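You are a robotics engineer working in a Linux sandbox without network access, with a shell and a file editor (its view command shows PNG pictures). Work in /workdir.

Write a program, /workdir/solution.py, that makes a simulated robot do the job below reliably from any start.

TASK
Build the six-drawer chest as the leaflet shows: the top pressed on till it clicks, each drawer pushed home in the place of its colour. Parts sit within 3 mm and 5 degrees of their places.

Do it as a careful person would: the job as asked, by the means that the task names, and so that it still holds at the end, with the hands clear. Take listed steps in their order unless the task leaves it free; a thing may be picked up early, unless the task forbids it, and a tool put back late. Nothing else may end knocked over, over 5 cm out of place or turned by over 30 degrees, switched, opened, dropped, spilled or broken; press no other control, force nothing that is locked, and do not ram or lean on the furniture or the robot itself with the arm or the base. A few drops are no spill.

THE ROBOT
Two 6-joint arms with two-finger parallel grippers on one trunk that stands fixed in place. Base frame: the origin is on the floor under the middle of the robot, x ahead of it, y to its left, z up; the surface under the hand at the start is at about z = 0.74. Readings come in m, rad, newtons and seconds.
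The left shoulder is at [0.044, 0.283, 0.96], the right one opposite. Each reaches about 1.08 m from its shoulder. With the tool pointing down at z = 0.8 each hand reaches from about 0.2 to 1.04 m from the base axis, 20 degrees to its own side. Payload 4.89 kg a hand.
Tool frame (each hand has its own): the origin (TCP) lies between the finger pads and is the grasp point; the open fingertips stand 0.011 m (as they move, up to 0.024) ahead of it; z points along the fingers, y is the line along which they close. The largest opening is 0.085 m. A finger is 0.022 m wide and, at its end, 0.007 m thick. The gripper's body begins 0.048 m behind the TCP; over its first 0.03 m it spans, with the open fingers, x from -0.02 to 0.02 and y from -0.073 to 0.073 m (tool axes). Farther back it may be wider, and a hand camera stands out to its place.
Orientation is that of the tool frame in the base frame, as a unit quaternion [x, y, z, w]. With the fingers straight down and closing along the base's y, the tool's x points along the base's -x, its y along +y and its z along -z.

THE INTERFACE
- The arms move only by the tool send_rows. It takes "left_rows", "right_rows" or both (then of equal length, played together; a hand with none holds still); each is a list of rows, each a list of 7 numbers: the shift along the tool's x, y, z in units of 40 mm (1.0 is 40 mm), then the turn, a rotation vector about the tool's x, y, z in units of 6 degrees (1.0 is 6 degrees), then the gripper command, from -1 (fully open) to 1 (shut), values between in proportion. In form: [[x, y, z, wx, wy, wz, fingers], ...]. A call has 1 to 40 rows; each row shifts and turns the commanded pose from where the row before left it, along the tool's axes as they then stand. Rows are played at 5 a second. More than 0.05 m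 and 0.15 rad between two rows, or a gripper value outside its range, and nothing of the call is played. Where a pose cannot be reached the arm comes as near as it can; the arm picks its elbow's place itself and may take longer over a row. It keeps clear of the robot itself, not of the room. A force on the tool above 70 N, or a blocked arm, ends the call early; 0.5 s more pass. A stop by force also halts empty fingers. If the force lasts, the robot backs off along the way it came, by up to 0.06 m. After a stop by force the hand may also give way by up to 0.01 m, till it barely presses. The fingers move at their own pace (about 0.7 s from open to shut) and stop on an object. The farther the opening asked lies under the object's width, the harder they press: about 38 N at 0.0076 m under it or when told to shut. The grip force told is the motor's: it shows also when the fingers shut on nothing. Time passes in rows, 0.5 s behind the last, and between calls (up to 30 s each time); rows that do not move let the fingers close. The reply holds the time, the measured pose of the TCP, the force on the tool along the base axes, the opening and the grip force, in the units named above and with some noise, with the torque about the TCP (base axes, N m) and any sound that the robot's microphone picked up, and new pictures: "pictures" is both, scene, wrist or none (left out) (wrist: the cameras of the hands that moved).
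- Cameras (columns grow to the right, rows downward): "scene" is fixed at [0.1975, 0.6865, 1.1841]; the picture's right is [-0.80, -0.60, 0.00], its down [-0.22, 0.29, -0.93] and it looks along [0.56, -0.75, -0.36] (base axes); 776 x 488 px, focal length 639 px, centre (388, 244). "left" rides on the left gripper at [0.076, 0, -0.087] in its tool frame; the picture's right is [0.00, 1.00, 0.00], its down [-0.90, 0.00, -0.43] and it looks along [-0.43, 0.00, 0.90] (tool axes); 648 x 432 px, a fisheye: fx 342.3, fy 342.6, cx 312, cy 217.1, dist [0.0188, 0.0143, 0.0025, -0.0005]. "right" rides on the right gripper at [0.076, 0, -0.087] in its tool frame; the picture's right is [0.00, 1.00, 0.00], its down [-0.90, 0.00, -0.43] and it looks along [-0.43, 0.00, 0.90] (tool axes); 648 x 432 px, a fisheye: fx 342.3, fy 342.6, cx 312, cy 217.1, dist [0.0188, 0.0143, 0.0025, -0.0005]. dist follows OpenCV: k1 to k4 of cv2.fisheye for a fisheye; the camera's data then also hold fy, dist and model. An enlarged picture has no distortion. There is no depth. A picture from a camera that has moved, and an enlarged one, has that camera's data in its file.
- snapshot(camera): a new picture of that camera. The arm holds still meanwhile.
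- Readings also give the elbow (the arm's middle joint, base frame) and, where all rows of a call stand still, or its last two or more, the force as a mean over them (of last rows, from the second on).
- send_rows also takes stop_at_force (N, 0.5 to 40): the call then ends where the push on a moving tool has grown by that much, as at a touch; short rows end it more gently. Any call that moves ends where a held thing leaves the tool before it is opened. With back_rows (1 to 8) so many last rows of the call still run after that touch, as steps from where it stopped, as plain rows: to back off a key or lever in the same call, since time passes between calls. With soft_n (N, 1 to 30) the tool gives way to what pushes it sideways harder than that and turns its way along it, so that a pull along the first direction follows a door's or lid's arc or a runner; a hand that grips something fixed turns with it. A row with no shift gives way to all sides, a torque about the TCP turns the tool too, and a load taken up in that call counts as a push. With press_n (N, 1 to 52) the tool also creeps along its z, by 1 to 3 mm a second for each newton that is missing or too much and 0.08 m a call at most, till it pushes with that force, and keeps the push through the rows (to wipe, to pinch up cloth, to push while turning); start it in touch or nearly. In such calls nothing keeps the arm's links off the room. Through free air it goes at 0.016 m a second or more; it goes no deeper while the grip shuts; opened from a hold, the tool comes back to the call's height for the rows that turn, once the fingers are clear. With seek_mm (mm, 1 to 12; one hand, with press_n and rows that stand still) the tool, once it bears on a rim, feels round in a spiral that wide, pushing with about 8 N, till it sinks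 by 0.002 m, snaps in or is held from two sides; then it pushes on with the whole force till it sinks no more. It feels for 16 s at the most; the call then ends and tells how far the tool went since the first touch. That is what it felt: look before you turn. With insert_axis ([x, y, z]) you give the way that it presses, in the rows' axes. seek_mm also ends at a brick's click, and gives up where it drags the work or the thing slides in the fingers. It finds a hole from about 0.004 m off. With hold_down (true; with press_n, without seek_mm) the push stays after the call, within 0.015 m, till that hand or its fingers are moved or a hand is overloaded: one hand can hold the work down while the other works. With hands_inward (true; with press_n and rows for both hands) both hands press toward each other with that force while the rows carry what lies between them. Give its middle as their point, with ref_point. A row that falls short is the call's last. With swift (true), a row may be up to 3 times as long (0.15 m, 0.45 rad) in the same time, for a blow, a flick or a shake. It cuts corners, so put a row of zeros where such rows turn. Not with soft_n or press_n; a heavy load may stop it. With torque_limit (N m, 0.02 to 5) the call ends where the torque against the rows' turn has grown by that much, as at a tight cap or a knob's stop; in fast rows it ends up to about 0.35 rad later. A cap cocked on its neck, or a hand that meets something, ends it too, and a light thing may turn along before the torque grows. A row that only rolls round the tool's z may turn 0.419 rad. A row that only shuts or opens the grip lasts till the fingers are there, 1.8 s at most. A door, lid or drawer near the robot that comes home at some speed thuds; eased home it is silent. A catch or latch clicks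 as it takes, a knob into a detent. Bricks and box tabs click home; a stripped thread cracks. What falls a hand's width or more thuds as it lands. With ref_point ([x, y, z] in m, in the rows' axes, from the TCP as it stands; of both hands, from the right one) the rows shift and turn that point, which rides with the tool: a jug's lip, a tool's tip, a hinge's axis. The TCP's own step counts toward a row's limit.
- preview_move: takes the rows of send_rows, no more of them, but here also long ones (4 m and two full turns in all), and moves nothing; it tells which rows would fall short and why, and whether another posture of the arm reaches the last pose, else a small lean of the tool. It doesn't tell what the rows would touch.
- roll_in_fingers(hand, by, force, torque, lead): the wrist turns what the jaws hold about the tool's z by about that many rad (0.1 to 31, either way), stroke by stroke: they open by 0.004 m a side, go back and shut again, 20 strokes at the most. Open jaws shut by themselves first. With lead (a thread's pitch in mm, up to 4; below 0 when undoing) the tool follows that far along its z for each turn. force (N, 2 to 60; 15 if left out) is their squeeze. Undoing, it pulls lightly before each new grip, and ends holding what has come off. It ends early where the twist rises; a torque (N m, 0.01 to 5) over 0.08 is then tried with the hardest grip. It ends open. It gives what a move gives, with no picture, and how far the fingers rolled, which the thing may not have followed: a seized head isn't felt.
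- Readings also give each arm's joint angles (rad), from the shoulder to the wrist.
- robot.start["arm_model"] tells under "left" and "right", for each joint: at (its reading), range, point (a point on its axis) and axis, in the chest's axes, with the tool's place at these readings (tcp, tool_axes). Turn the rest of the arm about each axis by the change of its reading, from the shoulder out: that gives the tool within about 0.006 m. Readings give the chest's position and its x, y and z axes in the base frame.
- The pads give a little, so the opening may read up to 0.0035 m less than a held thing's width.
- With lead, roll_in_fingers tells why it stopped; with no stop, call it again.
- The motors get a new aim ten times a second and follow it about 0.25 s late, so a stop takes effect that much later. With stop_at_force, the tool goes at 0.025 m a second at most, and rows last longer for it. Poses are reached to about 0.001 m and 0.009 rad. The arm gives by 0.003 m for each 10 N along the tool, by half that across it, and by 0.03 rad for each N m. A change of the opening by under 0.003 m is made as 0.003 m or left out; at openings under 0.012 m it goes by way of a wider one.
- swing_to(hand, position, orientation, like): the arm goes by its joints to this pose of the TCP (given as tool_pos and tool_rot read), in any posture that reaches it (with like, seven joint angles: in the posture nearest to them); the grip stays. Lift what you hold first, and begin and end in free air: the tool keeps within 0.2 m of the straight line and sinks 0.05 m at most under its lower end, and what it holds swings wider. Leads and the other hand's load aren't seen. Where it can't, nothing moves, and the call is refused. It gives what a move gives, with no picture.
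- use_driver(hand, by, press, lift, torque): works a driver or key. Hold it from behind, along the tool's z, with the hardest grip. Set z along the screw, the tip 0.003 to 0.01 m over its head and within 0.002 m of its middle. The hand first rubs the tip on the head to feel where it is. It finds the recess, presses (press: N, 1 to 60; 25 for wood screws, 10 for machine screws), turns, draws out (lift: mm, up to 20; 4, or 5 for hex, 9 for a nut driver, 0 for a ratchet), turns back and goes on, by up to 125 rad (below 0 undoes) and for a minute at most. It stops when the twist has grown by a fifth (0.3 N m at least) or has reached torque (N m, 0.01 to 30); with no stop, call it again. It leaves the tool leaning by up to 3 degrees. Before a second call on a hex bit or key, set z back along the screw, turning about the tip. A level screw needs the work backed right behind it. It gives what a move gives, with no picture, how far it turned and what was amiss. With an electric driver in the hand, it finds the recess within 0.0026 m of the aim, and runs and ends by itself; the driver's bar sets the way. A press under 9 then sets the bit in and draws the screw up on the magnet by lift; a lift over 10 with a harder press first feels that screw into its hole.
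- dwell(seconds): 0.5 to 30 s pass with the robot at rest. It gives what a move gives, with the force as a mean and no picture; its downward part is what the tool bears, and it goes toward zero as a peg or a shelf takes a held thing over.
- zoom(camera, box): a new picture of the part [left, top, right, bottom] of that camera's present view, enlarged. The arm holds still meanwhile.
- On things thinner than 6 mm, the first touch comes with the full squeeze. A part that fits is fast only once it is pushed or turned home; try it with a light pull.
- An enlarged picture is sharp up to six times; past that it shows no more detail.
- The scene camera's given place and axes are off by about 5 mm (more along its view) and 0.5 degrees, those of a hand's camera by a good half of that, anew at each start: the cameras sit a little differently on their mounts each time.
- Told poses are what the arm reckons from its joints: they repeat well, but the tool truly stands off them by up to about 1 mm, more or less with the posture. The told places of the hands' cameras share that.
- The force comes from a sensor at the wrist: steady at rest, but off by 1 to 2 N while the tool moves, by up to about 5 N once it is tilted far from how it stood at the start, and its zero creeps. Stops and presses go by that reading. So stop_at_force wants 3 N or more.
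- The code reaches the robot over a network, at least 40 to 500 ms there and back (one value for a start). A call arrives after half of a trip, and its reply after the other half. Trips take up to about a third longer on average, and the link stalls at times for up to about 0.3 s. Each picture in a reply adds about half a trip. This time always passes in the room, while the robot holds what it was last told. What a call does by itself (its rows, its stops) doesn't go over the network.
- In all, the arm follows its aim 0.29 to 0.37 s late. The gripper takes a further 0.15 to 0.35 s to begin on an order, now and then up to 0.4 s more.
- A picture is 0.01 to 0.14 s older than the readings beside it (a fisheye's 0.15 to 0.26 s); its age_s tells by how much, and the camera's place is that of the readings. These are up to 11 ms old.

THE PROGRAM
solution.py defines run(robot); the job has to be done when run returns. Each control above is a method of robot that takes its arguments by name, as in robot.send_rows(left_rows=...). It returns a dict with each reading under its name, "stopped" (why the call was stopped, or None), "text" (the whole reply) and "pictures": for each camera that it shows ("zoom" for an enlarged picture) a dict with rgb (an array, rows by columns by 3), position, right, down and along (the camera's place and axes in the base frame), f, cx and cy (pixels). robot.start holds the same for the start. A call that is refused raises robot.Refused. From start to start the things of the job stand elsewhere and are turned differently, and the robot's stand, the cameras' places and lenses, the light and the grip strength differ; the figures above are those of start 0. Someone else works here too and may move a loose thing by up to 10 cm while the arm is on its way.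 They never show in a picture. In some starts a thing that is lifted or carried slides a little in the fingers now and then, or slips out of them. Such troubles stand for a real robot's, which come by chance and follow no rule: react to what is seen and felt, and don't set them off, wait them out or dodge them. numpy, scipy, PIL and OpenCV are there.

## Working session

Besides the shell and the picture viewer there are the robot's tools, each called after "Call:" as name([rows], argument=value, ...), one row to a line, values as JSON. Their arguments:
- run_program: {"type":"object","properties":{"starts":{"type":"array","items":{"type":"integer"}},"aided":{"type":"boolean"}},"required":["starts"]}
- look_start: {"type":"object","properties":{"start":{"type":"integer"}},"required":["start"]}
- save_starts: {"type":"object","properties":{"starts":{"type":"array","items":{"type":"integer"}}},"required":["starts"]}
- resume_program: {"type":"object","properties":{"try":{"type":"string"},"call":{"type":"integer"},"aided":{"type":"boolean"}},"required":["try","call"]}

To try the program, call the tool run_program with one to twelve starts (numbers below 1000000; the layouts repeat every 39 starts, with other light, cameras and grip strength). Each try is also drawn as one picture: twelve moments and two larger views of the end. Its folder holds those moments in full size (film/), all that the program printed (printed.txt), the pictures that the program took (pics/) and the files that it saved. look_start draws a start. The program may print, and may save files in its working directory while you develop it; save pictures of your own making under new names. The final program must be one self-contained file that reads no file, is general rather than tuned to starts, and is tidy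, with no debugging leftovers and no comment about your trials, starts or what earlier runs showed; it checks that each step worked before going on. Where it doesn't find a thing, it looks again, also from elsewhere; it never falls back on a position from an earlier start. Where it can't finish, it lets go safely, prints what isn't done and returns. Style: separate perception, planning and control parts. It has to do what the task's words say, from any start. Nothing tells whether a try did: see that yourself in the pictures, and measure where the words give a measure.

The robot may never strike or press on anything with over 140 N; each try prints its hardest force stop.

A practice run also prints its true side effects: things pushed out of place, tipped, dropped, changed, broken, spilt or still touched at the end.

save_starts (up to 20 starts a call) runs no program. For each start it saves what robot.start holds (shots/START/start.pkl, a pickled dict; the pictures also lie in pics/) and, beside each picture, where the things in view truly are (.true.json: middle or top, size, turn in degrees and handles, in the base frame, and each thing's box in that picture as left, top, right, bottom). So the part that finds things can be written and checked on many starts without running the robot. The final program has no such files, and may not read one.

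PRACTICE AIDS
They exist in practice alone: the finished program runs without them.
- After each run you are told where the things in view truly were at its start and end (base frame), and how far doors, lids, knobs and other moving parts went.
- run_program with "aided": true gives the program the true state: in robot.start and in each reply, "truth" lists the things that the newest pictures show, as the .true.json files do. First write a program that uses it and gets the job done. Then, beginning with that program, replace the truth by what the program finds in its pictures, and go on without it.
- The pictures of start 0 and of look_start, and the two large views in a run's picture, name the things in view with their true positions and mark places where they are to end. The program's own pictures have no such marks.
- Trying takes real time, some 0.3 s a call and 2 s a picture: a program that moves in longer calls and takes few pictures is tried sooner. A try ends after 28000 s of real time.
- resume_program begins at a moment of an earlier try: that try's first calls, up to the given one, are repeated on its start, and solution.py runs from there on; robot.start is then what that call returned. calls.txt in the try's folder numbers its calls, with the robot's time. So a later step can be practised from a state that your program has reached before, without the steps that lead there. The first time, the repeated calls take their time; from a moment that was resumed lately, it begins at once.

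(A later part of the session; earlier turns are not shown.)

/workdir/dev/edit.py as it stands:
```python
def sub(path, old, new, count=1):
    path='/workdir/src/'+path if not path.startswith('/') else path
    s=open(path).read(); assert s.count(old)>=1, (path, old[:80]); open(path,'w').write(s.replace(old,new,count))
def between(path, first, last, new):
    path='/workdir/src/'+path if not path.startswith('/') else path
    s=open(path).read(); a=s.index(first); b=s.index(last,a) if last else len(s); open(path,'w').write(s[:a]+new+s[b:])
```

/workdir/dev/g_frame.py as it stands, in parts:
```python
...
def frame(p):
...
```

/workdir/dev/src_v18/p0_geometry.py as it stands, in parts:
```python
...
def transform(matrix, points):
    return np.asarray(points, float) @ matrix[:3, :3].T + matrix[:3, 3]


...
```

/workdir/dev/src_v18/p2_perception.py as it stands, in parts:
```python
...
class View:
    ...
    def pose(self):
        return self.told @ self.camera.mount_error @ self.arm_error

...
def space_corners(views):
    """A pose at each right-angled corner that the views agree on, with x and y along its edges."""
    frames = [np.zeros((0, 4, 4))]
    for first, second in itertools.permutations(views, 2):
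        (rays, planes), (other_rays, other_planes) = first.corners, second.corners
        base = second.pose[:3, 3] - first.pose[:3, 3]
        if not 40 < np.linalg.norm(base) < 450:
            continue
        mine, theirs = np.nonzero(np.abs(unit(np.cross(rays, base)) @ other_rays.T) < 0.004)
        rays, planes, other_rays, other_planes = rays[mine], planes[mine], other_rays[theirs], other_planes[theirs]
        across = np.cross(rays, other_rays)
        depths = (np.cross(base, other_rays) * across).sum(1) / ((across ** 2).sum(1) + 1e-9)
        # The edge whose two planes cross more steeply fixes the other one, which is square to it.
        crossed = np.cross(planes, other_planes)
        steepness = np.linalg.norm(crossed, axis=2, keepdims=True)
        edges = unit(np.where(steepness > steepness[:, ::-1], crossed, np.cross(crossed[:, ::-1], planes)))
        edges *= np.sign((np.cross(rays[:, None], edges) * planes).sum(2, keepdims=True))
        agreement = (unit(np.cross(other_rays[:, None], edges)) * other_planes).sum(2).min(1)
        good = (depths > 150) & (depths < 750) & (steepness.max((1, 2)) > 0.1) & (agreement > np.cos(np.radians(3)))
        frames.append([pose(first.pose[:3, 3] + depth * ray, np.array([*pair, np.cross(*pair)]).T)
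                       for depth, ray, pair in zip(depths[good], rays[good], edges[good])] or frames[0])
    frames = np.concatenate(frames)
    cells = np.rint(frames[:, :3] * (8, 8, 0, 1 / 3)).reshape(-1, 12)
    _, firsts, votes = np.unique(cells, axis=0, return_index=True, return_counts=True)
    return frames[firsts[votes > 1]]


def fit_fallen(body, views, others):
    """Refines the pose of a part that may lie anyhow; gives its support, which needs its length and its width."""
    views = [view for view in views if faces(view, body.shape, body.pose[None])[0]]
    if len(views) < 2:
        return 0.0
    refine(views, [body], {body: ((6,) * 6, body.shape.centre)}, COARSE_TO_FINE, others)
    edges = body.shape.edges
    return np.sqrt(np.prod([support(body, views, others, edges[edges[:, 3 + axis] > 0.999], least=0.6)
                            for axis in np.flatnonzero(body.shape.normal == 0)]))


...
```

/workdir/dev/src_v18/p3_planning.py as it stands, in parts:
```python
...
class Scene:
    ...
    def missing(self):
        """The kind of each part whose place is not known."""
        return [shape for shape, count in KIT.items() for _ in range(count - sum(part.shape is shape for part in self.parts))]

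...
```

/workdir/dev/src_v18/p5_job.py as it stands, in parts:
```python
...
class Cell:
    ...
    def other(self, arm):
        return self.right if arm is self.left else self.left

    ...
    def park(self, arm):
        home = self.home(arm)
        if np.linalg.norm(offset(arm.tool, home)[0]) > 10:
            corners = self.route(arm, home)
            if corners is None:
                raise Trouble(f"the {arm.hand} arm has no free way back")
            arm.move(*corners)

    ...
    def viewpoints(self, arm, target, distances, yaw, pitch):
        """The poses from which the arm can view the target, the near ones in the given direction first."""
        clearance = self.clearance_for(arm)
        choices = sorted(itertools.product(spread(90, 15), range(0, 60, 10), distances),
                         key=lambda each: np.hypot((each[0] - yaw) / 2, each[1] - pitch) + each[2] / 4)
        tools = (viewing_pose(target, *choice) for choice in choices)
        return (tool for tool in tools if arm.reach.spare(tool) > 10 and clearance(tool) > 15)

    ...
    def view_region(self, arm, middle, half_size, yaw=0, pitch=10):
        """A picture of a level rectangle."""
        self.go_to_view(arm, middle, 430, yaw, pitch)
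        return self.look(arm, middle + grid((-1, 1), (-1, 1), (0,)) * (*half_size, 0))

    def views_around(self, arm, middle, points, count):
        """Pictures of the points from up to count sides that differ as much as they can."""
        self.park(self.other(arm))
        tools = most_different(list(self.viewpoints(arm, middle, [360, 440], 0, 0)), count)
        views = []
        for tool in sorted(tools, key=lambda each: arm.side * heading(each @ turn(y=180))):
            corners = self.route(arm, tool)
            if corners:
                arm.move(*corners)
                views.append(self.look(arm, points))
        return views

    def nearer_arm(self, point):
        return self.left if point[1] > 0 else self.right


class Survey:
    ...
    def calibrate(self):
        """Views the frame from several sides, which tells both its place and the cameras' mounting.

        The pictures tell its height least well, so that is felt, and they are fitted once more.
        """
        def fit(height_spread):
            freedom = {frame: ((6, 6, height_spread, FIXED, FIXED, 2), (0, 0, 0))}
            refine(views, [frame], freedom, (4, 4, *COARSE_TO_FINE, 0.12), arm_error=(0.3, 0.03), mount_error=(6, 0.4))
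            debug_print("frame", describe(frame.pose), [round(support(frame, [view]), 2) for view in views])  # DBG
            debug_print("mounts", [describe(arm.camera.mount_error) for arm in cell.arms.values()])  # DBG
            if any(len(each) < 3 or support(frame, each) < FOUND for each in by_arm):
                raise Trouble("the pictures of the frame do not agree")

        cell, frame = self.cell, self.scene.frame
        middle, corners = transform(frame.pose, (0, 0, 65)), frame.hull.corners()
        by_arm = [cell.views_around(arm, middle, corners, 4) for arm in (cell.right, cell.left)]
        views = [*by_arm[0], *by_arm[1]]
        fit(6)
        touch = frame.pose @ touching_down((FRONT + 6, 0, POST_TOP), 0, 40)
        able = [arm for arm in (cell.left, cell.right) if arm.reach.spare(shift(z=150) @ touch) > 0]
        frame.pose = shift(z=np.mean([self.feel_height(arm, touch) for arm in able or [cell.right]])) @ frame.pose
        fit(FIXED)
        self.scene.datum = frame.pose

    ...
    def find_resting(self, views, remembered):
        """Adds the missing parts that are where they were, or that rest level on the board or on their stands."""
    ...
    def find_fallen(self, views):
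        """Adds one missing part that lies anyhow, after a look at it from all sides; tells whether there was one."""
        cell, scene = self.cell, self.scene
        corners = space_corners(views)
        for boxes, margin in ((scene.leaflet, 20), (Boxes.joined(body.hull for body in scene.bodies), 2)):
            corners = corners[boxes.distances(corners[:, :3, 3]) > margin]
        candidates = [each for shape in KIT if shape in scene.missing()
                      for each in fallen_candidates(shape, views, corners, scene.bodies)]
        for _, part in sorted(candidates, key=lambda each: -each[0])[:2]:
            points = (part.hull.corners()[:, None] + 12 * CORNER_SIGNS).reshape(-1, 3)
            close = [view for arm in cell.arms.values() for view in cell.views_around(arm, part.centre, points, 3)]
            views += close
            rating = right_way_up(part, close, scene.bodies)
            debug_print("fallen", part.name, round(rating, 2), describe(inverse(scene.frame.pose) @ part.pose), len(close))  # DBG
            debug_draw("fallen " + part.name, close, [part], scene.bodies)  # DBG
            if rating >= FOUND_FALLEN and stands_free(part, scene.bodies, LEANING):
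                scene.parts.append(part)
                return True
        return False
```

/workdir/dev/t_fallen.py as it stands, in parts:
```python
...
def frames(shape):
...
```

```bash
cd /workdir && cat dev/fake.py; cat dev/replay.py; cat dev/t_mem.py; cat dev/edit.py; cat src/dbg.py; ls runs | tail -30; free -m; df -h /workdir | tail -1
```

```text
"""a kinematic stand-in for the robot, for checking plans offline"""
exec(open('/workdir/dev/lib.py').read())
class FakeRobot:
    class Refused(Exception): pass
    def __init__(s, start):
        s.start=pickle.load(open(f'/workdir/shots/{start}/start.pkl','rb')); s.n=0; s.t=0; s.last=s.start
        s.T={h:pose(1000*np.array(s.start[h+'_tool_pos']),Rotation.from_quat(s.start[h+'_tool_rot']).as_matrix()) for h in('left','right')}; s.g={'left':-1,'right':-1}
    def snapshot(s,camera): return s.start
    def send_rows(s,pictures=None,**k):
        s.n+=1
        for h in s.T:
            for r in k.get(h+'_rows',[]):
                assert np.linalg.norm(r[:3])*40<=50 and np.linalg.norm(r[3:6])*6<=8.59, r
                s.T[h]=s.T[h]@pose(np.array(r[:3])*40)@turn(*np.array(r[3:6])*6); s.g[h]=r[6]; s.t+=.2
        s.t+=.7; o=dict(stopped=None,text='time:',time=s.t)
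        for h,T in s.T.items(): o.update({h+'_tool_pos':T[:3,3]/1000,h+'_tool_rot':Rotation.from_matrix(T[:3,:3]).as_quat(),h+'_ft_force':[0,0,0],h+'_ft_torque':[0,0,0],h+'_finger_gap':.0426*(1-s.g[h])})
        return o
def true_scene(start):
    th={}
    for t in json.load(open(f'/workdir/shots/{start}/pics/000_scene.true.json'))['things']: th[tuple(t['centre'])]=t
    for c in('left','right'):
        for t in json.load(open(f'/workdir/shots/{start}/pics/000_{c}.true.json'))['things']: th[tuple(t['centre'])]=t
    sc=Scene()
    for t in th.values():
        n=t['name']; x,y,_=np.array(t['centre'])*1000; yaw=t['yaw']
        T=shift(x,y,752)@turn(z=yaw+90)
        if 'frame' in n: sc.frame=Body(FRAME,T)
        elif 'upright' in n: sc.parts.append(Body(UPRIGHT,T))
        elif 'back' in n: sc.parts.append(Body(BACK,T@turn(z=-90)))
        elif 'shelf' in n: sc.parts.append(Body(SHELF,T@shift(-57,0,12)))
        elif 'top' in n: sc.parts.append(Body(TOP,T))
        elif 'drawer' in n: sc.parts.append(Body(DRAWER,T@shift(-47,0,0),n.split()[1]))
    return sc
"""offline replay of the fits of a (non-resumed) run"""
exec(open('/workdir/dev/lib.py').read())
import re, os
def load_state(run,n):
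    st=pickle.load(open(f'/workdir/runs/{run}/state_{n:04d}.pkl','rb'))
    sc=Scene(); bodies=[Body(SHAPES()[a],p,c,s) for a,p,c,s in st['bodies']]
    sc.frame,sc.parts,sc.colours,sc.datum=bodies[0],bodies[1:],st['colours'],st['datum']
    sc.leaflet=Boxes(*st['leaflet']); cams={}
    for h,v in st['arms'].items(): cams[h]=FakeCam(); cams[h].mount_error=v[2]
    return sc,cams,st,bodies
def zoom_map(run):
    calls=[int(l.split()[0]) for l in open(f'/workdir/runs/{run}/calls.txt') if l.strip().endswith('zoom')]
    files=sorted(zooms(run),key=lambda f:int(os.path.basename(f).split('_')[0]))
    return dict(zip(calls[-len(files):],files))
def events(run):
    """(kind, name, step title, [(call, hand, gap)], previous checkpoint, next 'placed' checkpoint, line)"""
    lines=open(f'/workdir/runs/{run}/log.txt').read().split('\n'); out=[]; n=0; gap={}; hand=None; title=None; prev=None
    zs=zoom_map(run)
    for i,l in enumerate(lines):
        m=re.search(r'#(\d+) t=\d+ (\w+) .* gap ([\d.]+)',l)
        if m: n=int(m[1]); hand=m[2]; gap[hand]=float(m[3]); continue
        m=re.search(r'CHECKPOINT call (\d+)',l)
        if m: prev=int(m[1])
        m=re.search(r'STEP (the .*) (\w+)$',l)
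        if m: title=m[1]
        m=re.search(r'\]   (seat|gauge|still there) ([a-z ]+) [\d.]+',l)
        if m:
            calls=[]
            while n+1 in zs and (not calls or m[1]=='gauge'): n+=1; calls.append(n)
            nxt=next((int(re.search(r'call (\d+)',k)[1]) for k in lines[i:] if 'CHECKPOINT' in k and 'placed' in k),None)
            out.append(dict(kind=m[1],name=m[2],title=title,calls=calls,gap=dict(gap),hand=hand,prev=prev,next=nxt,line=l))
    return out
def views_of(run,e,cams,holder=None):
    zs=zoom_map(run); first=holder or e['hand']; hands=[first,'left' if first=='right' else 'right']
    vs=[loadv(zs[c],cams[h],e['gap'].get(h,85)) for c,h in zip(e['calls'],hands)]
    B=Boxes.joined(v.blockers for v in vs)
    for v in vs: v.blockers=B
    return vs
def held_by(st): return next(h for h,v in st['arms'].items() if v[3] is not None)
exec(open('/workdir/dev/replay.py').read())
import resource
run=sys.argv[1]; sc,cams,st,bodies=load_state(run,int(sys.argv[2])); zs=zoom_map(run)
def rss(): return resource.getrusage(resource.RUSAGE_SELF).ru_maxrss//1024
print('start',rss())
calls=[c for c in zs if c>int(sys.argv[2])]
vs=[]
for c in calls:
    v=loadv(zs[c],cams['left']); 
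    if v.told[1,3]<-20: v.camera=cams['right']
    vs.append(v)
print(len(vs),'views',rss())
t=time.time(); corners=space_corners(vs); print('corners',len(corners),max(len(v.corners[0]) for v in vs),rss(),time.time()-t)
sc.parts=[p for p in sc.parts if p is not sc.parts[[q.shape for q in sc.parts].index(UPRIGHT)]] if 0 else sc.parts
debug_print=lambda *a:None
for boxes, margin in ((sc.leaflet, 20), (Boxes.joined(body.hull for body in sc.bodies), 2)):
    corners = corners[boxes.distances(corners[:, :3, 3]) > margin]
print(len(corners))
c=list(fallen_candidates(UPRIGHT,vs,corners,sc.bodies)); print(len(c),rss(),time.time()-t)
def sub(path, old, new, count=1):
    path='/workdir/src/'+path if not path.startswith('/') else path
    s=open(path).read(); assert s.count(old)>=1, (path, old[:80]); open(path,'w').write(s.replace(old,new,count))
def between(path, first, last, new):
    path='/workdir/src/'+path if not path.startswith('/') else path
    s=open(path).read(); a=s.index(first); b=s.index(last,a) if last else len(s); open(path,'w').write(s[:a]+new+s[b:])
import time as _time, warnings; warnings.filterwarnings("ignore", "Gimbal")
_T0 = _time.time()
def debug_print(*a):
    with open("log.txt", "a") as f: print(f"[{_time.time()-_T0:4.0f}]", *a, file=f)
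def describe(m):
    return "(%.2f %.2f %.2f | %.2f %.2f %.2f)" % (*m[:3, 3], *Rotation.from_matrix(m[:3, :3]).as_euler("xyz", degrees=True))
_N = [0]
def overlay(view, bodies, others=()):
    im = ((view.rgb[:, :, ::-1] / 255.) ** 0.8 * 255).astype(np.uint8).copy()
    for b in bodies:
        s = Sighting(view, b, [*bodies, *others])
        if not len(s.edges): continue
        pts, across, off, st, w = s.measure(0.2)
        ok = ((np.abs(off) < 1.6 * w[:, None]) & (st > 0)).any(1)
        for q, k in zip(view.project(pts)[0], ok):
            cv2.circle(im, tuple(((q - 0.5) * 16).astype(int)), 8, (0, 255, 0) if k else (255, 0, 255), -1, cv2.LINE_AA, 4)
    return im
def debug_draw(tag, views, bodies, others=()):
    _N[0] += 1
    if not views: return
    cv2.imwrite(f"d{_N[0]:03d}_{tag.replace(' ', '_')}.jpg", np.hstack([overlay(v, bodies, others) for v in views]), [cv2.IMWRITE_JPEG_QUALITY, 92])
import pickle as _pickle, base64 as _b64
VERBOSE = [False]
def debug_reply(arm, reply):
    extra = [l for l in reply["text"].split("\n") if not l.startswith(("left_", "right_", "time:", "chest ", "left joints allow", "right joints allow"))]
    extra = [l for l in extra if not l.startswith("stops so far")]
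    if any("leant" in l for l in extra): print("LEANT", arm.robot.n, extra)
    if VERBOSE[0] or extra or reply["stopped"]:
        d, a = offset(arm.aim, arm.tool)
        debug_print(f"    #{arm.robot.n} t={reply['time']:.0f}", arm.hand, arm.tool[:3, 3].round(1), "err", (arm.tool[:3, 3] - arm.aim[:3, 3]).round(1), a.round(1), "F", arm.force.round(1), "T", reply[arm.hand + "_ft_torque"], "gap", round(arm.opening, 1), "|", " / ".join(extra)[:400])
class Counting:
    def __init__(s, robot, n=0):
        s._r = robot; s.n = n; s.start = dict(robot.start); s.Refused = robot.Refused; s.last = robot.start
    def __getattr__(s, name):
        f = getattr(s._r, name)
        def call(*a, **k):
            s.n += 1; s.last = f(*a, **k); return s.last
        return call
SHAPES = lambda: {s.name: s for s in (FRAME, UPRIGHT, BACK, TOP, SHELF, DRAWER)}
def checkpoint(b, tag):
    sc = b.scene; bodies = sc.bodies
    st = dict(n=b.robot.n, tag=tag, bodies=[(x.shape.name, x.pose, x.colour, x.seat) for x in bodies], colours=sc.colours, datum=sc.datum, homes=[(x.shape.name, x.pose, x.colour) for x in sc.homes],
              leaflet=(sc.leaflet.centres, sc.leaflet.axes, sc.leaflet.halves), model=b.robot.start["arm_model"], taken={h: a.taken_from for h, a in b.arms.items()},
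              arms={h: (a.aim, a.command, a.camera.mount_error, bodies.index(a.held) if a.held else None, a.in_hand, a.grip and (a.grip.tool, a.grip.width, a.grip.opening, a.grip.outward)) for h, a in b.arms.items()})
    _pickle.dump(st, open(f"state_{b.robot.n:04d}.pkl", "wb"))
    debug_print(f"CHECKPOINT call {b.robot.n} t={b.robot.last.get('time')} {tag}")
def restore(builder, st):
    b = builder.cell
    bodies = [Body(SHAPES()[n], p, c, s) for n, p, c, s in st["bodies"]]
    sc = b.scene; sc.frame, sc.parts, sc.colours, sc.leaflet, sc.surveyed = bodies[0], bodies[1:], st["colours"], Boxes(*st["leaflet"]), True
    sc.datum = st.get("datum", sc.frame.pose)
    sc.homes = [Body(SHAPES()[n], p, c) for n, p, c in st["homes"]]
    sc.stands = Boxes.joined(Boxes.spanning(STANDS.get(home.shape, [])).at(home.pose) for home in sc.homes)
    for h, (aim, cmd, me, held, inh, grip) in st["arms"].items():
        a = b.arms[h]; a.aim, a.command, a.camera.mount_error, a.in_hand = aim, cmd, me, inh
        a.grip = grip and Grip(*grip)
        a.taken_from = st.get("taken", {}).get(h)
        a.held = bodies[held] if held is not None else None
    for step in leaflet_steps(sc.colours):
        for part in sc.built_in():
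            if part.shape is step.shape and np.linalg.norm(part.seat[:3, 3] - step.seat[:3, 3]) < 6:
                part.seat = step.seat; builder.done[step.title] = b.right, part
STATE = None
STOP_AT_TROUBLE = False
def debug_robot(robot):
    r = Counting(robot, STATE["n"] if STATE else 0)
    if STATE: r.start["arm_model"] = STATE["model"]
    return r
029_start81
029_start82
029_start87
029_start88
029_start89
029_start90
029_start91
029_start92
029_start93
030_start20
030_start21
030_start22
030_start23
030_start24
030_start25
030_start26
030_start27
030_start28
031_start0
031_start10
031_start11
031_start14
031_start16
031_start18
031_start2
031_start3
031_start4
031_start6
031_start7
031_start9
               total        used        free      shared  buff/cache   available
Mem:            3984         392        2886          13         956        3592
Swap:              0           0           0
/dev/vda        252G  9.7G   72G  12% /
```

```bash
cd /workdir && cat dev/t_view.py; cat dev/t_plan.py; cat dev/x_inject_body.py; cat dev/lg.sh; for s in 0 6 10 11 14 16 2 4 18 9; do echo "== $s"; cat runs/031_start$s/printed.txt | cut -c1-220 | head -20; done
```

```text
NO_MAIN=1; NO_FUZZ=1
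exec(open('/workdir/dev/t_fuzz.py').read())
import builtins; print=builtins.print
b,step,part,start=scene_for(3,'upright'); sc=b.scene; sc.surveyed=False; sc.parts=[]
for x in (1000,1050,1112,1150,1200):
  for y in (-100,77,300):
    print(x,y,[[len(list(b.cell.viewpoints(arm,np.array([x,y,750.]),[d],0,0))) for d in (360,440,520)] for arm in b.cell.arms.values()])
"""dry run of the build on true scenes, with a kinematic robot and no pictures"""
exec(open('/workdir/dev/fake.py').read())
import traceback
def debug_reply(*a): pass
def debug_draw(*a): pass
def checkpoint(*a): pass
LOG=[]; STOP_AT_TROUBLE=True
def debug_print(*a): LOG.append(' '.join(map(str,a)))
Handler.still_there=lambda s,a,p: True
Handler.measure=lambda s,*a,**k: True
def so(s,arm,part,step):
    out=float(offset(s.at(step.seat),part.pose)[0]@step.outward)
    if part.seat is None and part.shape in (UPRIGHT,BACK): out=10.
    out*=out>2
    s.cell.go_to_view(arm,part.centre+np.array((-45,0,0))*np.abs(step.outward[0]),260,-20*arm.side,20)
    part.seat=step.seat@pose(out*step.outward*(out>2)); s.scene.move_frame(s.scene.frame.pose); return out
Builder.standing_out=so
Arm.press=lambda s,*a,**k: setattr(s,"clicks",s.clicks+1)
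def grasp(self,part,grip):
    self.command=1-2*grip.width/FULL_OPENING; self.set_opening(grip.width); self.grip=grip; self.taken_from=part.pose; self.hold(part); return True
Arm.grasp=grasp
_md=Handler.move_drawer
def md(s,*a):
    p=_md(s,*a); NOTE.append(p and 'moved(%.0f,%.0f)'%tuple((p.centre-s.scene.frame.pose[:3,3])[:2])); return p
Handler.move_drawer=md
_ho=Handler.hand_over
def ho(s,g,goals):
    NOTE.append('%s>'%g.hand[0]); return _ho(s,g,goals)
Handler.hand_over=ho
_dt=detour
def detour(*a,**k):
    r=_dt(*a,**k); NOTE.append('detour%s'%(r and len(r))); return r
def dry(start, change=None):
    global NOTE
    t=time.time(); r=FakeRobot(start); b=Builder(r); cell=b.cell; sc=true_scene(start); NOTE=[]
    if sc.frame is None: sc.frame=Body(FRAME,pose(np.mean([p.pose[:3,3] for p in sc.parts if p.shape is UPRIGHT],0)-(34,222,0)))
    sc.colours=[['yellow','blue'],['blue','red'],['red','yellow']]; sc.surveyed=True; sc.datum=sc.frame.pose
    sc.leaflet=LEAFLET.at(sc.frame.pose@shift(176,-220,24)); sc.note_homes()
    if change: change(sc)
    cell.scene=b.scene=b.handler.scene=sc
    try:
        for step in leaflet_steps(sc.colours):
            LOG.clear(); b.carry_out(step)
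        [b.carry_out(s) for s in leaflet_steps(sc.colours)[9:]]; b.stand_down()
        print(start,len(sc.parts),'ok',round(r.t),'s',round(time.time()-t),NOTE,flush=True); return True
    except Trouble as e:
        print(start,len(sc.parts),'FAIL',step.title,e,NOTE,[l for l in LOG if 'ease' in l][:3],flush=True)
if __name__=='__main__' and 'NO_MAIN' not in globals():
    for start in map(int,sys.argv[1:] or range(20)): dry(start)
INJ = dict(rows=None, count={}, plan={}, rng=None)
_grasp, _play0, _run0 = Arm.grasp, Arm._play, run
def grasp(self, part, grip):
    ok = _grasp(self, part, grip); name = part.shape.name
    if ok:
        n = INJ["count"][name] = INJ["count"].get(name, 0) + 1
        INJ["rows"] = int(INJ["rng"].integers(*ROWS[name])) if n in INJ["plan"].get(name, ()) else None
    return ok
def _play(self, poses, **options):
    if self.held and INJ["rows"] is not None and not options:
        k = INJ["rows"]
        if k < min(len(poses), 36):
            INJ["rows"] = None; tools = [self.aim, *poses, poses[-1], poses[-1], poses[-1]][:k + 5]
            steps = np.array([np.concatenate(offset(*p)) for p in zip(tools, tools[1:])]) / (40, 40, 40, 6, 6, 6)
            opened = float(np.clip(1 - 2 * (self.grip.width + 12) / FULL_OPENING, -1, 1))
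            part, self.held = self.held, None
            self._send([[*s, 1.0 if i < k - 1 else opened] for i, s in enumerate(steps.tolist())], tools[-1]); self.command = opened
            part.pose = self.tool @ self.in_hand
            debug_print("DROPPED", part.name, k, len(poses), describe(part.pose))
            self.set_opening(0)
            last, part.pose = part.pose, self.taken_from
            raise Lost(part.name, self.hand, last)
        INJ["rows"] = max(k - len(poses), 1)
    return _play0(self, poses, **options)
Arm.grasp, Arm._play = grasp, _play
ROWS = {"upright": (8, 22), "back sheet": (9, 34), "top": (8, 21), "shelf": (8, 17), "drawer": (8, 24)}
def run(robot):
    s = which(robot) if not STATE else -1
    INJ["rng"] = np.random.default_rng(SEED + s); INJ["plan"] = PLANS.get(s, {}); debug_print("PLAN", s, INJ["plan"])
    _run0(robot)
_leaflet_steps = leaflet_steps
def leaflet_steps(colours):
    return _leaflet_steps(colours)[:globals().get("UNTIL", 15)]
# lg.sh RUN [from-pattern]: the log without the calls
grep -v "^\[ *[0-9]*\]     #\|CHECKPOINT\|eases\|candidate\|part in frame\|leaflet cluster\|settled\|marks\|^\[ *[0-9]*\] found\|fits \[[0-9.]*\]" /workdir/runs/$1/log.txt | sed 's/ frame (.*//; s/^\[ *[0-9]*\] //' | cut -c1-150
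== 0
the right upright: the upright slipped out of the left hand
the left upright: no hand can take the part where it lies and bring it to its place
the left upright: no hand can take the part where it lies and bring it to its place
the left upright: no hand can take the part where it lies and bring it to its place
the left upright: no hand can take the part where it lies and bring it to its place
the left upright: no hand can take the part where it lies and bring it to its place
the left upright: no hand can take the part where it lies and bring it to its place
Stopping: the left upright did not go in
Not done: the left upright, the back sheet, the top
== 6
the right upright: the upright slipped out of the left hand
== 10
the middle upright: the upright slipped out of the left hand
Not seen: upright
the left upright: the part for it is not to be seen
Not seen: upright
the left upright: the part for it is not to be seen
Not seen: upright
the left upright: the part for it is not to be seen
Not seen: upright
the left upright: the part for it is not to be seen
Not seen: upright
the left upright: the part for it is not to be seen
Not seen: upright
the left upright: the part for it is not to be seen
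Stopping: the left upright did not go in
Not done: the left upright, the back sheet, the top
== 11
the left upright: the upright slipped out of the left hand
Not seen: upright
the left upright: the part for it is not to be seen
Not seen: upright
the left upright: the part for it is not to be seen
Not seen: upright
the left upright: the part for it is not to be seen
Not seen: upright
the left upright: the part for it is not to be seen
Not seen: upright
the left upright: the part for it is not to be seen
Stopping: the left upright did not go in
Not done: the left upright, the back sheet, the top
== 14
the left upright: the upright slipped out of the left hand
the left upright: no hand can take the part where it lies and bring it to its place
the left upright: no hand can take the part where it lies and bring it to its place
the left upright: no hand can take the part where it lies and bring it to its place
the left upright: no hand can take the part where it lies and bring it to its place
the left upright: no hand can take the part where it lies and bring it to its place
Stopping: the left upright did not go in
Not done: the left upright, the back sheet, the top
== 16
the middle upright: the upright slipped out of the left hand
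Not seen: upright
the left upright: the part for it is not to be seen
Not seen: upright
the left upright: the part for it is not to be seen
Not seen: upright
the left upright: the part for it is not to be seen
Not seen: upright
the left upright: the part for it is not to be seen
Not seen: upright
the left upright: the part for it is not to be seen
Not seen: upright
the left upright: the part for it is not to be seen
Stopping: the left upright did not go in
Not done: the left upright, the back sheet, the top
== 2
the left upright: the upright slipped out of the left hand
the back sheet: the back sheet slipped out of the left hand
the back sheet: no hand can take the part where it lies and bring it to its place
the back sheet: no hand can take the part where it lies and bring it to its place
the back sheet: no hand can take the part where it lies and bring it to its place
the back sheet: no hand can take the part where it lies and bring it to its place
the back sheet: no hand can take the part where it lies and bring it to its place
Stopping: the back sheet did not go in
Not done: the back sheet, the top
== 4
the middle upright: the upright slipped out of the left hand
the back sheet: the back sheet slipped out of the left hand
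the back sheet: no hand can take the part where it lies and bring it to its place
the back sheet: no hand can take the part where it lies and bring it to its place
the back sheet: no hand can take the part where it lies and bring it to its place
the back sheet: no hand can take the part where it lies and bring it to its place
the back sheet: no hand can take the part where it lies and bring it to its place
Stopping: the back sheet did not go in
Not done: the back sheet, the top
== 18
the right upright: the upright slipped out of the right hand
the back sheet: the back sheet slipped out of the left hand
the back sheet: no hand can take the part where it lies and bring it to its place
the back sheet: no hand can take the part where it lies and bring it to its place
the back sheet: no hand can take the part where it lies and bring it to its place
the back sheet: no hand can take the part where it lies and bring it to its place
the back sheet: no hand can take the part where it lies and bring it to its place
Stopping: the back sheet did not go in
Not done: the back sheet, the top
== 9
the right upright: the upright slipped out of the left hand
the back sheet: the back sheet slipped out of the right hand
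the back sheet: no hand can take the part where it lies and bring it to its place
the back sheet: no hand can take the part where it lies and bring it to its place
the back sheet: no hand can take the part where it lies and bring it to its place
the back sheet: no hand can take the part where it lies and bring it to its place
the back sheet: no hand can take the part where it lies and bring it to its place
Stopping: the back sheet did not go in
Not done: the back sheet, the top
```

```bash
cd /workdir && ls runs/031_start0 | grep -v "^d[0-9]\|^state" ; for s in 0 6 10 11 14 16 2 4 18 9 3 7; do echo "== $s"; grep -E "DROPPED|\] fallen " runs/031_start$s/log.txt | cut -c1-150 | head -7; done; OMP_NUM_THREADS=1 python3 dev/t_view.py
```

```text
calls.txt
film
film.png
log.txt
pics
printed.txt
solution.py
== 0
[ 234] DROPPED upright 13 17 (814.67 -135.76 901.72 | -0.16 -2.19 -0.05)
[ 368] fallen upright 0.83 (173.84 59.94 -3.27 | -90.04 -0.13 -60.08) 3
== 6
[ 197] DROPPED upright 6 17 (828.79 -0.37 927.59 | 0.08 -0.79 0.19)
[ 339] fallen upright 0.61 (132.43 66.44 -3.09 | -89.24 -0.06 -84.13) 6
[ 393] fallen upright 0.6 (132.48 66.43 -2.86 | -89.24 -0.09 -84.11) 6
[ 515] fallen upright 0.61 (132.07 66.38 -2.81 | -89.22 -0.10 -84.13) 5
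[ 553] fallen upright 0.6 (132.15 66.31 -2.77 | -89.21 -0.11 -84.14) 5
== 10
[ 291] DROPPED upright 4 17 (886.40 70.07 924.81 | 0.59 0.10 0.30)
[ 398] fallen upright 0.0 (183.83 153.08 -3.46 | 88.76 0.12 84.15) 0
[ 398] fallen upright 0.0 (183.84 153.15 -3.46 | 88.76 0.11 84.16) 0
[ 444] fallen upright 0.0 (183.59 153.19 -3.53 | 88.68 0.25 84.00) 0
[ 444] fallen upright 0.0 (183.28 153.16 -3.19 | 88.72 0.25 84.00) 0
[ 501] fallen upright 0.0 (183.16 153.00 -2.90 | 88.75 0.25 84.02) 0
[ 501] fallen upright 0.0 (183.26 153.00 -3.00 | 88.74 0.24 84.02) 0
== 11
[ 416] DROPPED upright 4 17 (835.76 82.73 925.89 | 0.35 0.10 0.23)
[ 513] fallen upright 0.59 (113.72 342.47 -3.12 | 88.91 0.06 87.08) 3
[ 535] fallen upright 0.6 (112.89 342.64 -3.22 | 88.94 0.04 87.07) 3
[ 751] fallen upright 0.54 (113.24 342.64 -3.70 | 88.36 0.26 87.00) 3
[ 776] fallen upright 0.53 (113.44 342.67 -4.02 | 88.35 0.21 87.00) 3
[1067] fallen upright 0.54 (113.39 342.42 -4.02 | 88.37 0.22 86.99) 3
[1090] fallen upright 0.59 (112.90 342.43 -3.03 | 88.95 0.06 87.09) 3
== 14
[ 395] DROPPED upright 8 17 (818.59 21.91 925.10 | 0.00 -1.30 0.33)
[ 517] fallen upright 0.85 (121.18 113.79 10.32 | 96.96 5.38 31.90) 6
== 16
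[ 332] DROPPED upright 6 17 (826.77 -85.74 927.04 | 0.44 -0.51 0.08)
[ 459] fallen upright 0.68 (158.48 139.44 -1.48 | 89.07 0.91 52.94) 3
[ 482] fallen upright 0.67 (158.46 139.37 -1.66 | 89.08 0.93 52.93) 3
[ 567] fallen upright 0.68 (158.50 139.32 -1.49 | 89.07 0.91 52.94) 3
[ 590] fallen upright 0.67 (158.61 139.33 -1.38 | 89.06 0.90 52.94) 3
[ 832] fallen upright 0.67 (158.52 139.34 -1.64 | 89.10 0.91 52.94) 3
[ 859] fallen upright 0.68 (158.59 139.42 -1.54 | 89.07 0.91 52.93) 3
== 2
[ 392] DROPPED upright 2 17 (895.36 236.63 926.09 | -0.05 0.09 0.04)
[ 533] fallen upright 0.88 (80.15 284.82 -0.51 | -0.00 0.01 0.76) 6
[ 647] DROPPED back sheet 8 29 (805.81 213.30 921.10 | 1.25 9.49 -37.38)
[ 879] fallen back sheet 0.88 (-47.20 298.93 8.69 | 84.29 6.75 -37.27) 6
== 4
[ 366] DROPPED upright 4 17 (887.20 118.01 925.55 | 0.19 -0.27 0.61)
[ 623] DROPPED back sheet 13 29 (759.47 118.23 921.55 | -1.13 7.73 -63.53)
[ 860] fallen back sheet 0.92 (-116.38 323.58 15.78 | 89.81 -0.05 -81.81) 6
== 18
[ 237] DROPPED upright 7 17 (824.90 -129.64 926.25 | 0.06 -1.38 0.01)
[ 390] fallen shelf 0.84 (-93.36 -52.99 -0.05 | 179.93 -0.15 -179.84) 6
[ 448] fallen shelf 0.61 (-190.01 33.03 0.61 | 5.63 0.92 -89.85) 6
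[ 492] fallen shelf 0.46 (-190.01 33.68 -0.59 | 6.18 -0.12 -89.98) 6
[ 721] fallen shelf 0.56 (-190.27 -81.18 -0.62 | 178.46 -1.38 90.05) 6
[ 779] fallen shelf 0.82 (-190.09 33.40 -0.98 | 3.26 0.15 -89.91) 6
[ 936] fallen upright 0.87 (-68.84 220.65 25.16 | 92.46 2.53 -34.64) 6
== 9
[ 236] DROPPED upright 9 17 (863.38 -86.43 926.13 | 0.09 -1.94 -0.02)
[ 367] fallen upright 0.9 (41.60 32.94 52.20 | 90.02 -57.09 -89.56) 6
[ 895] DROPPED back sheet 9 16 (920.23 -20.38 930.10 | -0.37 1.27 -89.83)
[1062] fallen back sheet 0.89 (-23.49 -29.46 129.58 | -88.54 -0.14 -86.75) 6
== 3
[ 226] DROPPED upright 5 17 (882.16 27.70 926.03 | 0.09 -0.07 0.46)
[ 604] DROPPED back sheet 13 17 (922.13 -20.64 902.46 | 0.14 1.26 -89.89)
[ 828] fallen back sheet 0.36 (-147.82 437.14 -26.12 | 73.58 -6.56 -2.09) 6
[ 971] fallen back sheet 0.89 (55.98 -35.22 101.32 | 0.20 -34.93 -90.01) 6
[1146] DROPPED top 6 15 (840.47 -20.29 926.57 | -0.07 0.06 -0.42)
== 7
[ 309] DROPPED upright 14 17 (864.28 -69.32 901.77 | -0.01 -1.97 0.05)
[ 450] fallen upright 0.3 (-10.04 -69.90 56.20 | 0.14 0.09 0.26) 6
[ 547] fallen upright 0.93 (30.03 0.11 117.16 | 6.84 -43.97 -4.81) 6
[ 898] DROPPED back sheet 1 3 (921.14 -67.99 886.61 | -0.15 1.53 -90.32)
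[1058] fallen back sheet 0.56 (-85.56 243.74 1.95 | -89.81 -0.10 90.16) 6
[1110] fallen back sheet 0.35 (-85.28 247.22 -2.16 | -89.44 -11.92 90.06) 6
[1233] fallen back sheet 0.96 (55.41 35.66 101.21 | 0.94 -35.57 89.65) 6
1000 -100 [[0, 5, 11], [0, 10, 16]]
1000 77 [[0, 12, 19], [0, 3, 8]]
1000 300 [[0, 16, 22], [0, 0, 1]]
1050 -100 [[0, 3, 9], [0, 9, 13]]
1050 77 [[0, 8, 14], [0, 2, 6]]
1050 300 [[0, 13, 20], [0, 0, 2]]
1112 -100 [[0, 0, 7], [0, 5, 10]]
1112 77 [[0, 4, 11], [0, 0, 5]]
1112 300 [[0, 6, 15], [0, 0, 1]]
1150 -100 [[0, 0, 4], [0, 3, 7]]
1150 77 [[0, 2, 8], [0, 0, 3]]
1150 300 [[0, 4, 10], [0, 0, 0]]
1200 -100 [[0, 0, 3], [0, 0, 6]]
1200 77 [[0, 0, 6], [0, 0, 3]]
1200 300 [[0, 2, 10], [0, 0, 0]]
```

```bash
cd /workdir && cat > /tmp/e.py <<'EOF'
exec(open('/workdir/dev/edit.py').read())
sub('p2_perception.py','''    frames = [np.zeros((0, 4, 4))]
    for first, second''','''    found = [np.zeros((0, 3, 4))]
    for first, second''')
between('p2_perception.py','''        frames.append([pose(first.pose[:3, 3] + depth * ray''','''def fit_fallen''','''        points = first.pose[:3, 3] + depths[:, None] * rays
        found.append(np.stack([edges[:, 0], edges[:, 1], np.cross(edges[:, 0], edges[:, 1]), points], 2)[good])
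    found = np.concatenate(found)
    cells = np.rint(found * (8, 8, 0, 1 / 3)).astype(np.int16).reshape(-1, 12)
    _, firsts, votes = np.unique(cells, axis=0, return_index=True, return_counts=True)
    return np.insert(found[firsts[votes > 1]], 3, (0, 0, 0, 1), axis=1)


''')
sub('p5_job.py','''    def views_around(self, arm, middle, points, count):''','''    def views_around(self, arm, middle, points, count, distances):''')
sub('p5_job.py','''self.viewpoints(arm, middle, [360, 440], 0, 0)''','''self.viewpoints(arm, middle, distances, 0, 0)''')
sub('p5_job.py','''cell.views_around(arm, middle, corners, 4)''','''cell.views_around(arm, middle, corners, 4, (360, 440))''')
sub('p5_job.py','''cell.views_around(arm, part.centre, points, 3)]''','''cell.views_around(arm, part.centre, points, 3, (360, 440, 520))]''')
sub('p5_job.py','''            close = [view for arm in cell.arms.values() for view in cell''','''            close = [view for arm in cell.arms.values()
                     for view in cell''')
sub('p5_job.py','''        views = []
        for sweep, (yaw, x) in enumerate(((0, -80), (0, 90), (35, -40), (-35, -120), (-35, 90))):
            for y in (-380, -220, -40, 180, 340)[::-1 if sweep % 2 else 1]:
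                middle = transform(scene.frame.pose, (x, y, 20))
                arm = cell.nearer_arm(middle)
                cell.park(cell.other(arm))
                views.append(cell.view_region(arm, middle, (170, 170), yaw))
            self.find_resting(views[-5:], remembered)
            while sweep and scene.missing() and self.find_fallen(views):
                self.find_resting(views[:5], remembered)
''','''        views = []
        for sweep, (yaw, x) in enumerate(((0, -80), (0, 90), (35, -40), (-35, -120), (-35, 90))):
            for y in (-380, -220, -40, 180, 340)[::-1 if sweep % 2 else 1]:
                middle = transform(scene.frame.pose, (x, y, 20))
                arm = cell.nearer_arm(middle)
                cell.park(cell.other(arm))
                views.append(cell.view_region(arm, middle, (170, 170), yaw))
            self.find_resting(views[-5:], remembered)
            while sweep and scene.missing() and self.find_fallen(views):
                self.find_resting(views[:5], remembered)
''')
EOF
python3 /tmp/e.py; cat dev/lib.py; ls runs/031_start6 | grep state; OMP_NUM_THREADS=1 python3 dev/t_mem.py 031_start6 $(ls runs/031_start6 | grep state | tail -1 | sed 's/state_0*//; s/.pkl//')
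```

```text
"""offline access to the program's parts"""
import glob, json, sys, pickle, time
for _f in sorted(glob.glob('/workdir/src/p[0-9]_*.py'))+['/workdir/src/dbg.py']:
    exec(compile(open(_f).read(), _f, 'exec'))
np.set_printoptions(precision=2, suppress=True, linewidth=160)
class FakeCam:
    def __init__(s, c=None):
        s.mount_error = np.eye(4) if c is None else pose(np.array(c[:3])*1000) @ turn(*np.degrees(c[3:]))
ON_TOOL = pose((76,0,-87), Rotation.from_matrix(np.array([[0,1,0],[-.9026,0,-.4305],[-.4305,0,.9026]]).T).as_matrix())
def loadv(path, cam, gap=85):
    d = json.load(open(path.replace('.png', '.json'))); d['rgb'] = cv2.imread(path)[:, :, ::-1].copy()
    v = View(d, cam, None); v.tool = v.told @ inverse(ON_TOOL); v.blockers = gripper_boxes(gap).at(v.tool); return v
def tile(ims, cols, out='/tmp/m.png', size=None):
    if size: ims=[cv2.resize(i,(size,size*i.shape[0]//i.shape[1]),interpolation=cv2.INTER_AREA) for i in ims]
    h=max(i.shape[0] for i in ims); w=max(i.shape[1] for i in ims)
    ims=[cv2.copyMakeBorder(i,0,h-i.shape[0]+3,0,w-i.shape[1]+3,cv2.BORDER_CONSTANT) for i in ims]
    while len(ims)%cols: ims.append(ims[0]*0)
    cv2.imwrite(out,np.vstack([np.hstack(ims[i:i+cols]) for i in range(0,len(ims),cols)]))
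def debug_print(*a): print(*a)
def zooms(run): return sorted(glob.glob(f'/workdir/runs/{run}/pics/*_zoom.png'))
state_0053.pkl
state_0061.pkl
state_0064.pkl
start 85
42 views 264
corners 21459 1010 424 4.634146213531494
13115
9 566 65.71527171134949
```

```bash
cd /workdir && cat > /tmp/e.py <<'EOF'
exec(open('/workdir/dev/edit.py').read())
sub('p5_job.py','''            self.find_resting(views[-5:], remembered)
''','''            del views[5:-15]
            self.find_resting(views[-5:], remembered)
''')
EOF
python3 /tmp/e.py; grep -n "" runs/031_start18/log.txt | grep -E "DROPPED|\] fallen |TROUBLE" | cut -c1-160 | head -30; for s in 0 2 4 9 14 18; do ls runs/031_start$s | grep state | tr '\n' ' '; echo; grep CHECKPOINT runs/031_start$s/log.txt | grep "surveyed again" | head -4; done
```

```text
70:[ 237] DROPPED upright 7 17 (824.90 -129.64 926.25 | 0.06 -1.38 0.01)
71:[ 239] TROUBLE the upright slipped out of the right hand
230:[ 390] fallen shelf 0.84 (-93.36 -52.99 -0.05 | 179.93 -0.15 -179.84) 6
310:[ 448] fallen shelf 0.61 (-190.01 33.03 0.61 | 5.63 0.92 -89.85) 6
316:[ 492] fallen shelf 0.46 (-190.01 33.68 -0.59 | 6.18 -0.12 -89.98) 6
389:[ 721] fallen shelf 0.56 (-190.27 -81.18 -0.62 | 178.46 -1.38 90.05) 6
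395:[ 779] fallen shelf 0.82 (-190.09 33.40 -0.98 | 3.26 0.15 -89.91) 6
419:[ 936] fallen upright 0.87 (-68.84 220.65 25.16 | 92.46 2.53 -34.64) 6
501:[1376] DROPPED back sheet 13 20 (665.89 13.98 845.72 | -0.76 0.91 -86.07)
502:[1377] TROUBLE the back sheet slipped out of the left hand
633:[1502] fallen back sheet 0.92 (-85.59 187.29 15.01 | 89.85 0.06 -48.86) 6
686:[1563] fallen shelf 0.28 (186.53 -128.57 135.99 | -23.18 -11.60 -93.50) 6
692:[1600] fallen shelf 0.87 (-102.76 -52.57 -1.05 | -0.12 0.11 179.99) 6
696:[1606] TROUBLE no hand can take the part where it lies and bring it to its place
819:[1718] fallen shelf 0.62 (53.50 -70.64 63.22 | -96.36 -0.04 179.93) 6
825:[1750] fallen shelf 0.64 (-16.79 -68.04 127.76 | 7.40 88.51 -82.71) 6
879:[1844] fallen shelf 0.36 (-125.34 -129.66 28.83 | 1.94 -0.02 -161.35) 6
885:[1889] fallen shelf 0.27 (-188.22 -78.77 -0.78 | -6.05 -9.49 91.24) 6
893:[1925] TROUBLE no hand can take the part where it lies and bring it to its place
1014:[2036] fallen shelf 0.99 (-102.45 -52.52 -1.28 | -0.12 0.12 179.99) 6
1018:[2042] TROUBLE no hand can take the part where it lies and bring it to its place
1138:[2164] fallen shelf 0.85 (-125.57 -128.64 27.45 | -4.48 0.03 -161.26) 6
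1144:[2214] fallen shelf 0.29 (-63.11 -32.95 18.86 | 37.23 -81.44 -49.06) 6
1194:[2304] fallen shelf 1.0 (-102.60 -52.42 -0.64 | -0.00 0.11 180.00) 6
1198:[2309] TROUBLE no hand can take the part where it lies and bring it to its place
1319:[2416] fallen shelf 0.26 (43.52 -92.75 65.54 | -72.80 6.37 172.53) 6
1325:[2460] fallen shelf 0.66 (-125.80 -128.89 28.27 | -3.07 -0.03 -161.25) 6
1377:[2552] fallen shelf 0.57 (-216.35 -52.36 -2.12 | -179.74 -2.26 0.05) 6
1383:[2591] fallen shelf 0.8 (-233.65 -165.78 -0.94 | -2.67 -0.11 18.78) 6
1387:[2597] TROUBLE no hand can take the part where it lies and bring it to its place
state_0053.pkl state_0061.pkl state_0064.pkl state_0093.pkl state_0102.pkl state_0121.pkl state_0129.pkl state_0152.pkl state_0153.pkl state_0175.pkl state_0176.pkl state_0198.pkl state_0199.pkl state_0221.pkl state_0222.pkl state_0244.pkl state_0245.pkl state_0267.pkl 
[ 368] CHECKPOINT call 93 t=None surveyed again
[ 753] CHECKPOINT call 175 t=None surveyed again
[ 844] CHECKPOINT call 198 t=None surveyed again
[ 920] CHECKPOINT call 221 t=None surveyed again
state_0053.pkl state_0061.pkl state_0078.pkl state_0086.pkl state_0104.pkl state_0112.pkl state_0115.pkl state_0151.pkl state_0160.pkl state_0177.pkl state_0188.pkl state_0224.pkl state_0225.pkl state_0236.pkl state_0237.pkl state_0248.pkl state_0249.pkl state_0260.pkl state_0261.pkl state_0272.pkl 
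[ 533] CHECKPOINT call 151 t=None surveyed again
[ 880] CHECKPOINT call 224 t=None surveyed again
[ 969] CHECKPOINT call 236 t=None surveyed again
[1066] CHECKPOINT call 248 t=None surveyed again
state_0053.pkl state_0061.pkl state_0093.pkl state_0101.pkl state_0104.pkl state_0115.pkl state_0123.pkl state_0139.pkl state_0147.pkl state_0166.pkl state_0177.pkl state_0213.pkl state_0214.pkl state_0225.pkl state_0226.pkl state_0237.pkl state_0238.pkl state_0249.pkl state_0250.pkl state_0261.pkl 
[ 413] CHECKPOINT call 115 t=None surveyed again
[ 861] CHECKPOINT call 213 t=None surveyed again
[ 941] CHECKPOINT call 225 t=None surveyed again
[1042] CHECKPOINT call 237 t=None surveyed again
state_0053.pkl state_0061.pkl state_0064.pkl state_0100.pkl state_0121.pkl state_0138.pkl state_0146.pkl state_0176.pkl state_0184.pkl state_0202.pkl state_0224.pkl state_0227.pkl state_0263.pkl state_0264.pkl state_0275.pkl state_0276.pkl state_0287.pkl state_0288.pkl state_0299.pkl state_0300.pkl state_0311.pkl 
[ 367] CHECKPOINT call 100 t=None surveyed again
[1063] CHECKPOINT call 263 t=None surveyed again
[1146] CHECKPOINT call 275 t=None surveyed again
[1188] CHECKPOINT call 287 t=None surveyed again
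state_0053.pkl state_0061.pkl state_0082.pkl state_0090.pkl state_0106.pkl state_0114.pkl state_0117.pkl state_0153.pkl state_0154.pkl state_0165.pkl state_0166.pkl state_0177.pkl state_0178.pkl state_0189.pkl state_0190.pkl state_0201.pkl 
[ 517] CHECKPOINT call 153 t=None surveyed again
[ 567] CHECKPOINT call 165 t=None surveyed again
[ 712] CHECKPOINT call 177 t=None surveyed again
[ 785] CHECKPOINT call 189 t=None surveyed again
state_0053.pkl state_0062.pkl state_0065.pkl state_0181.pkl state_0218.pkl state_0237.pkl state_0245.pkl state_0260.pkl state_0268.pkl state_0283.pkl state_0294.pkl state_0358.pkl state_0359.pkl state_0459.pkl state_0460.pkl state_0496.pkl state_0497.pkl state_0571.pkl state_0572.pkl state_0660.pkl 
[ 936] CHECKPOINT call 181 t=None surveyed again
[1600] CHECKPOINT call 358 t=None surveyed again
[1919] CHECKPOINT call 459 t=None surveyed again
[2037] CHECKPOINT call 496 t=None surveyed again
```

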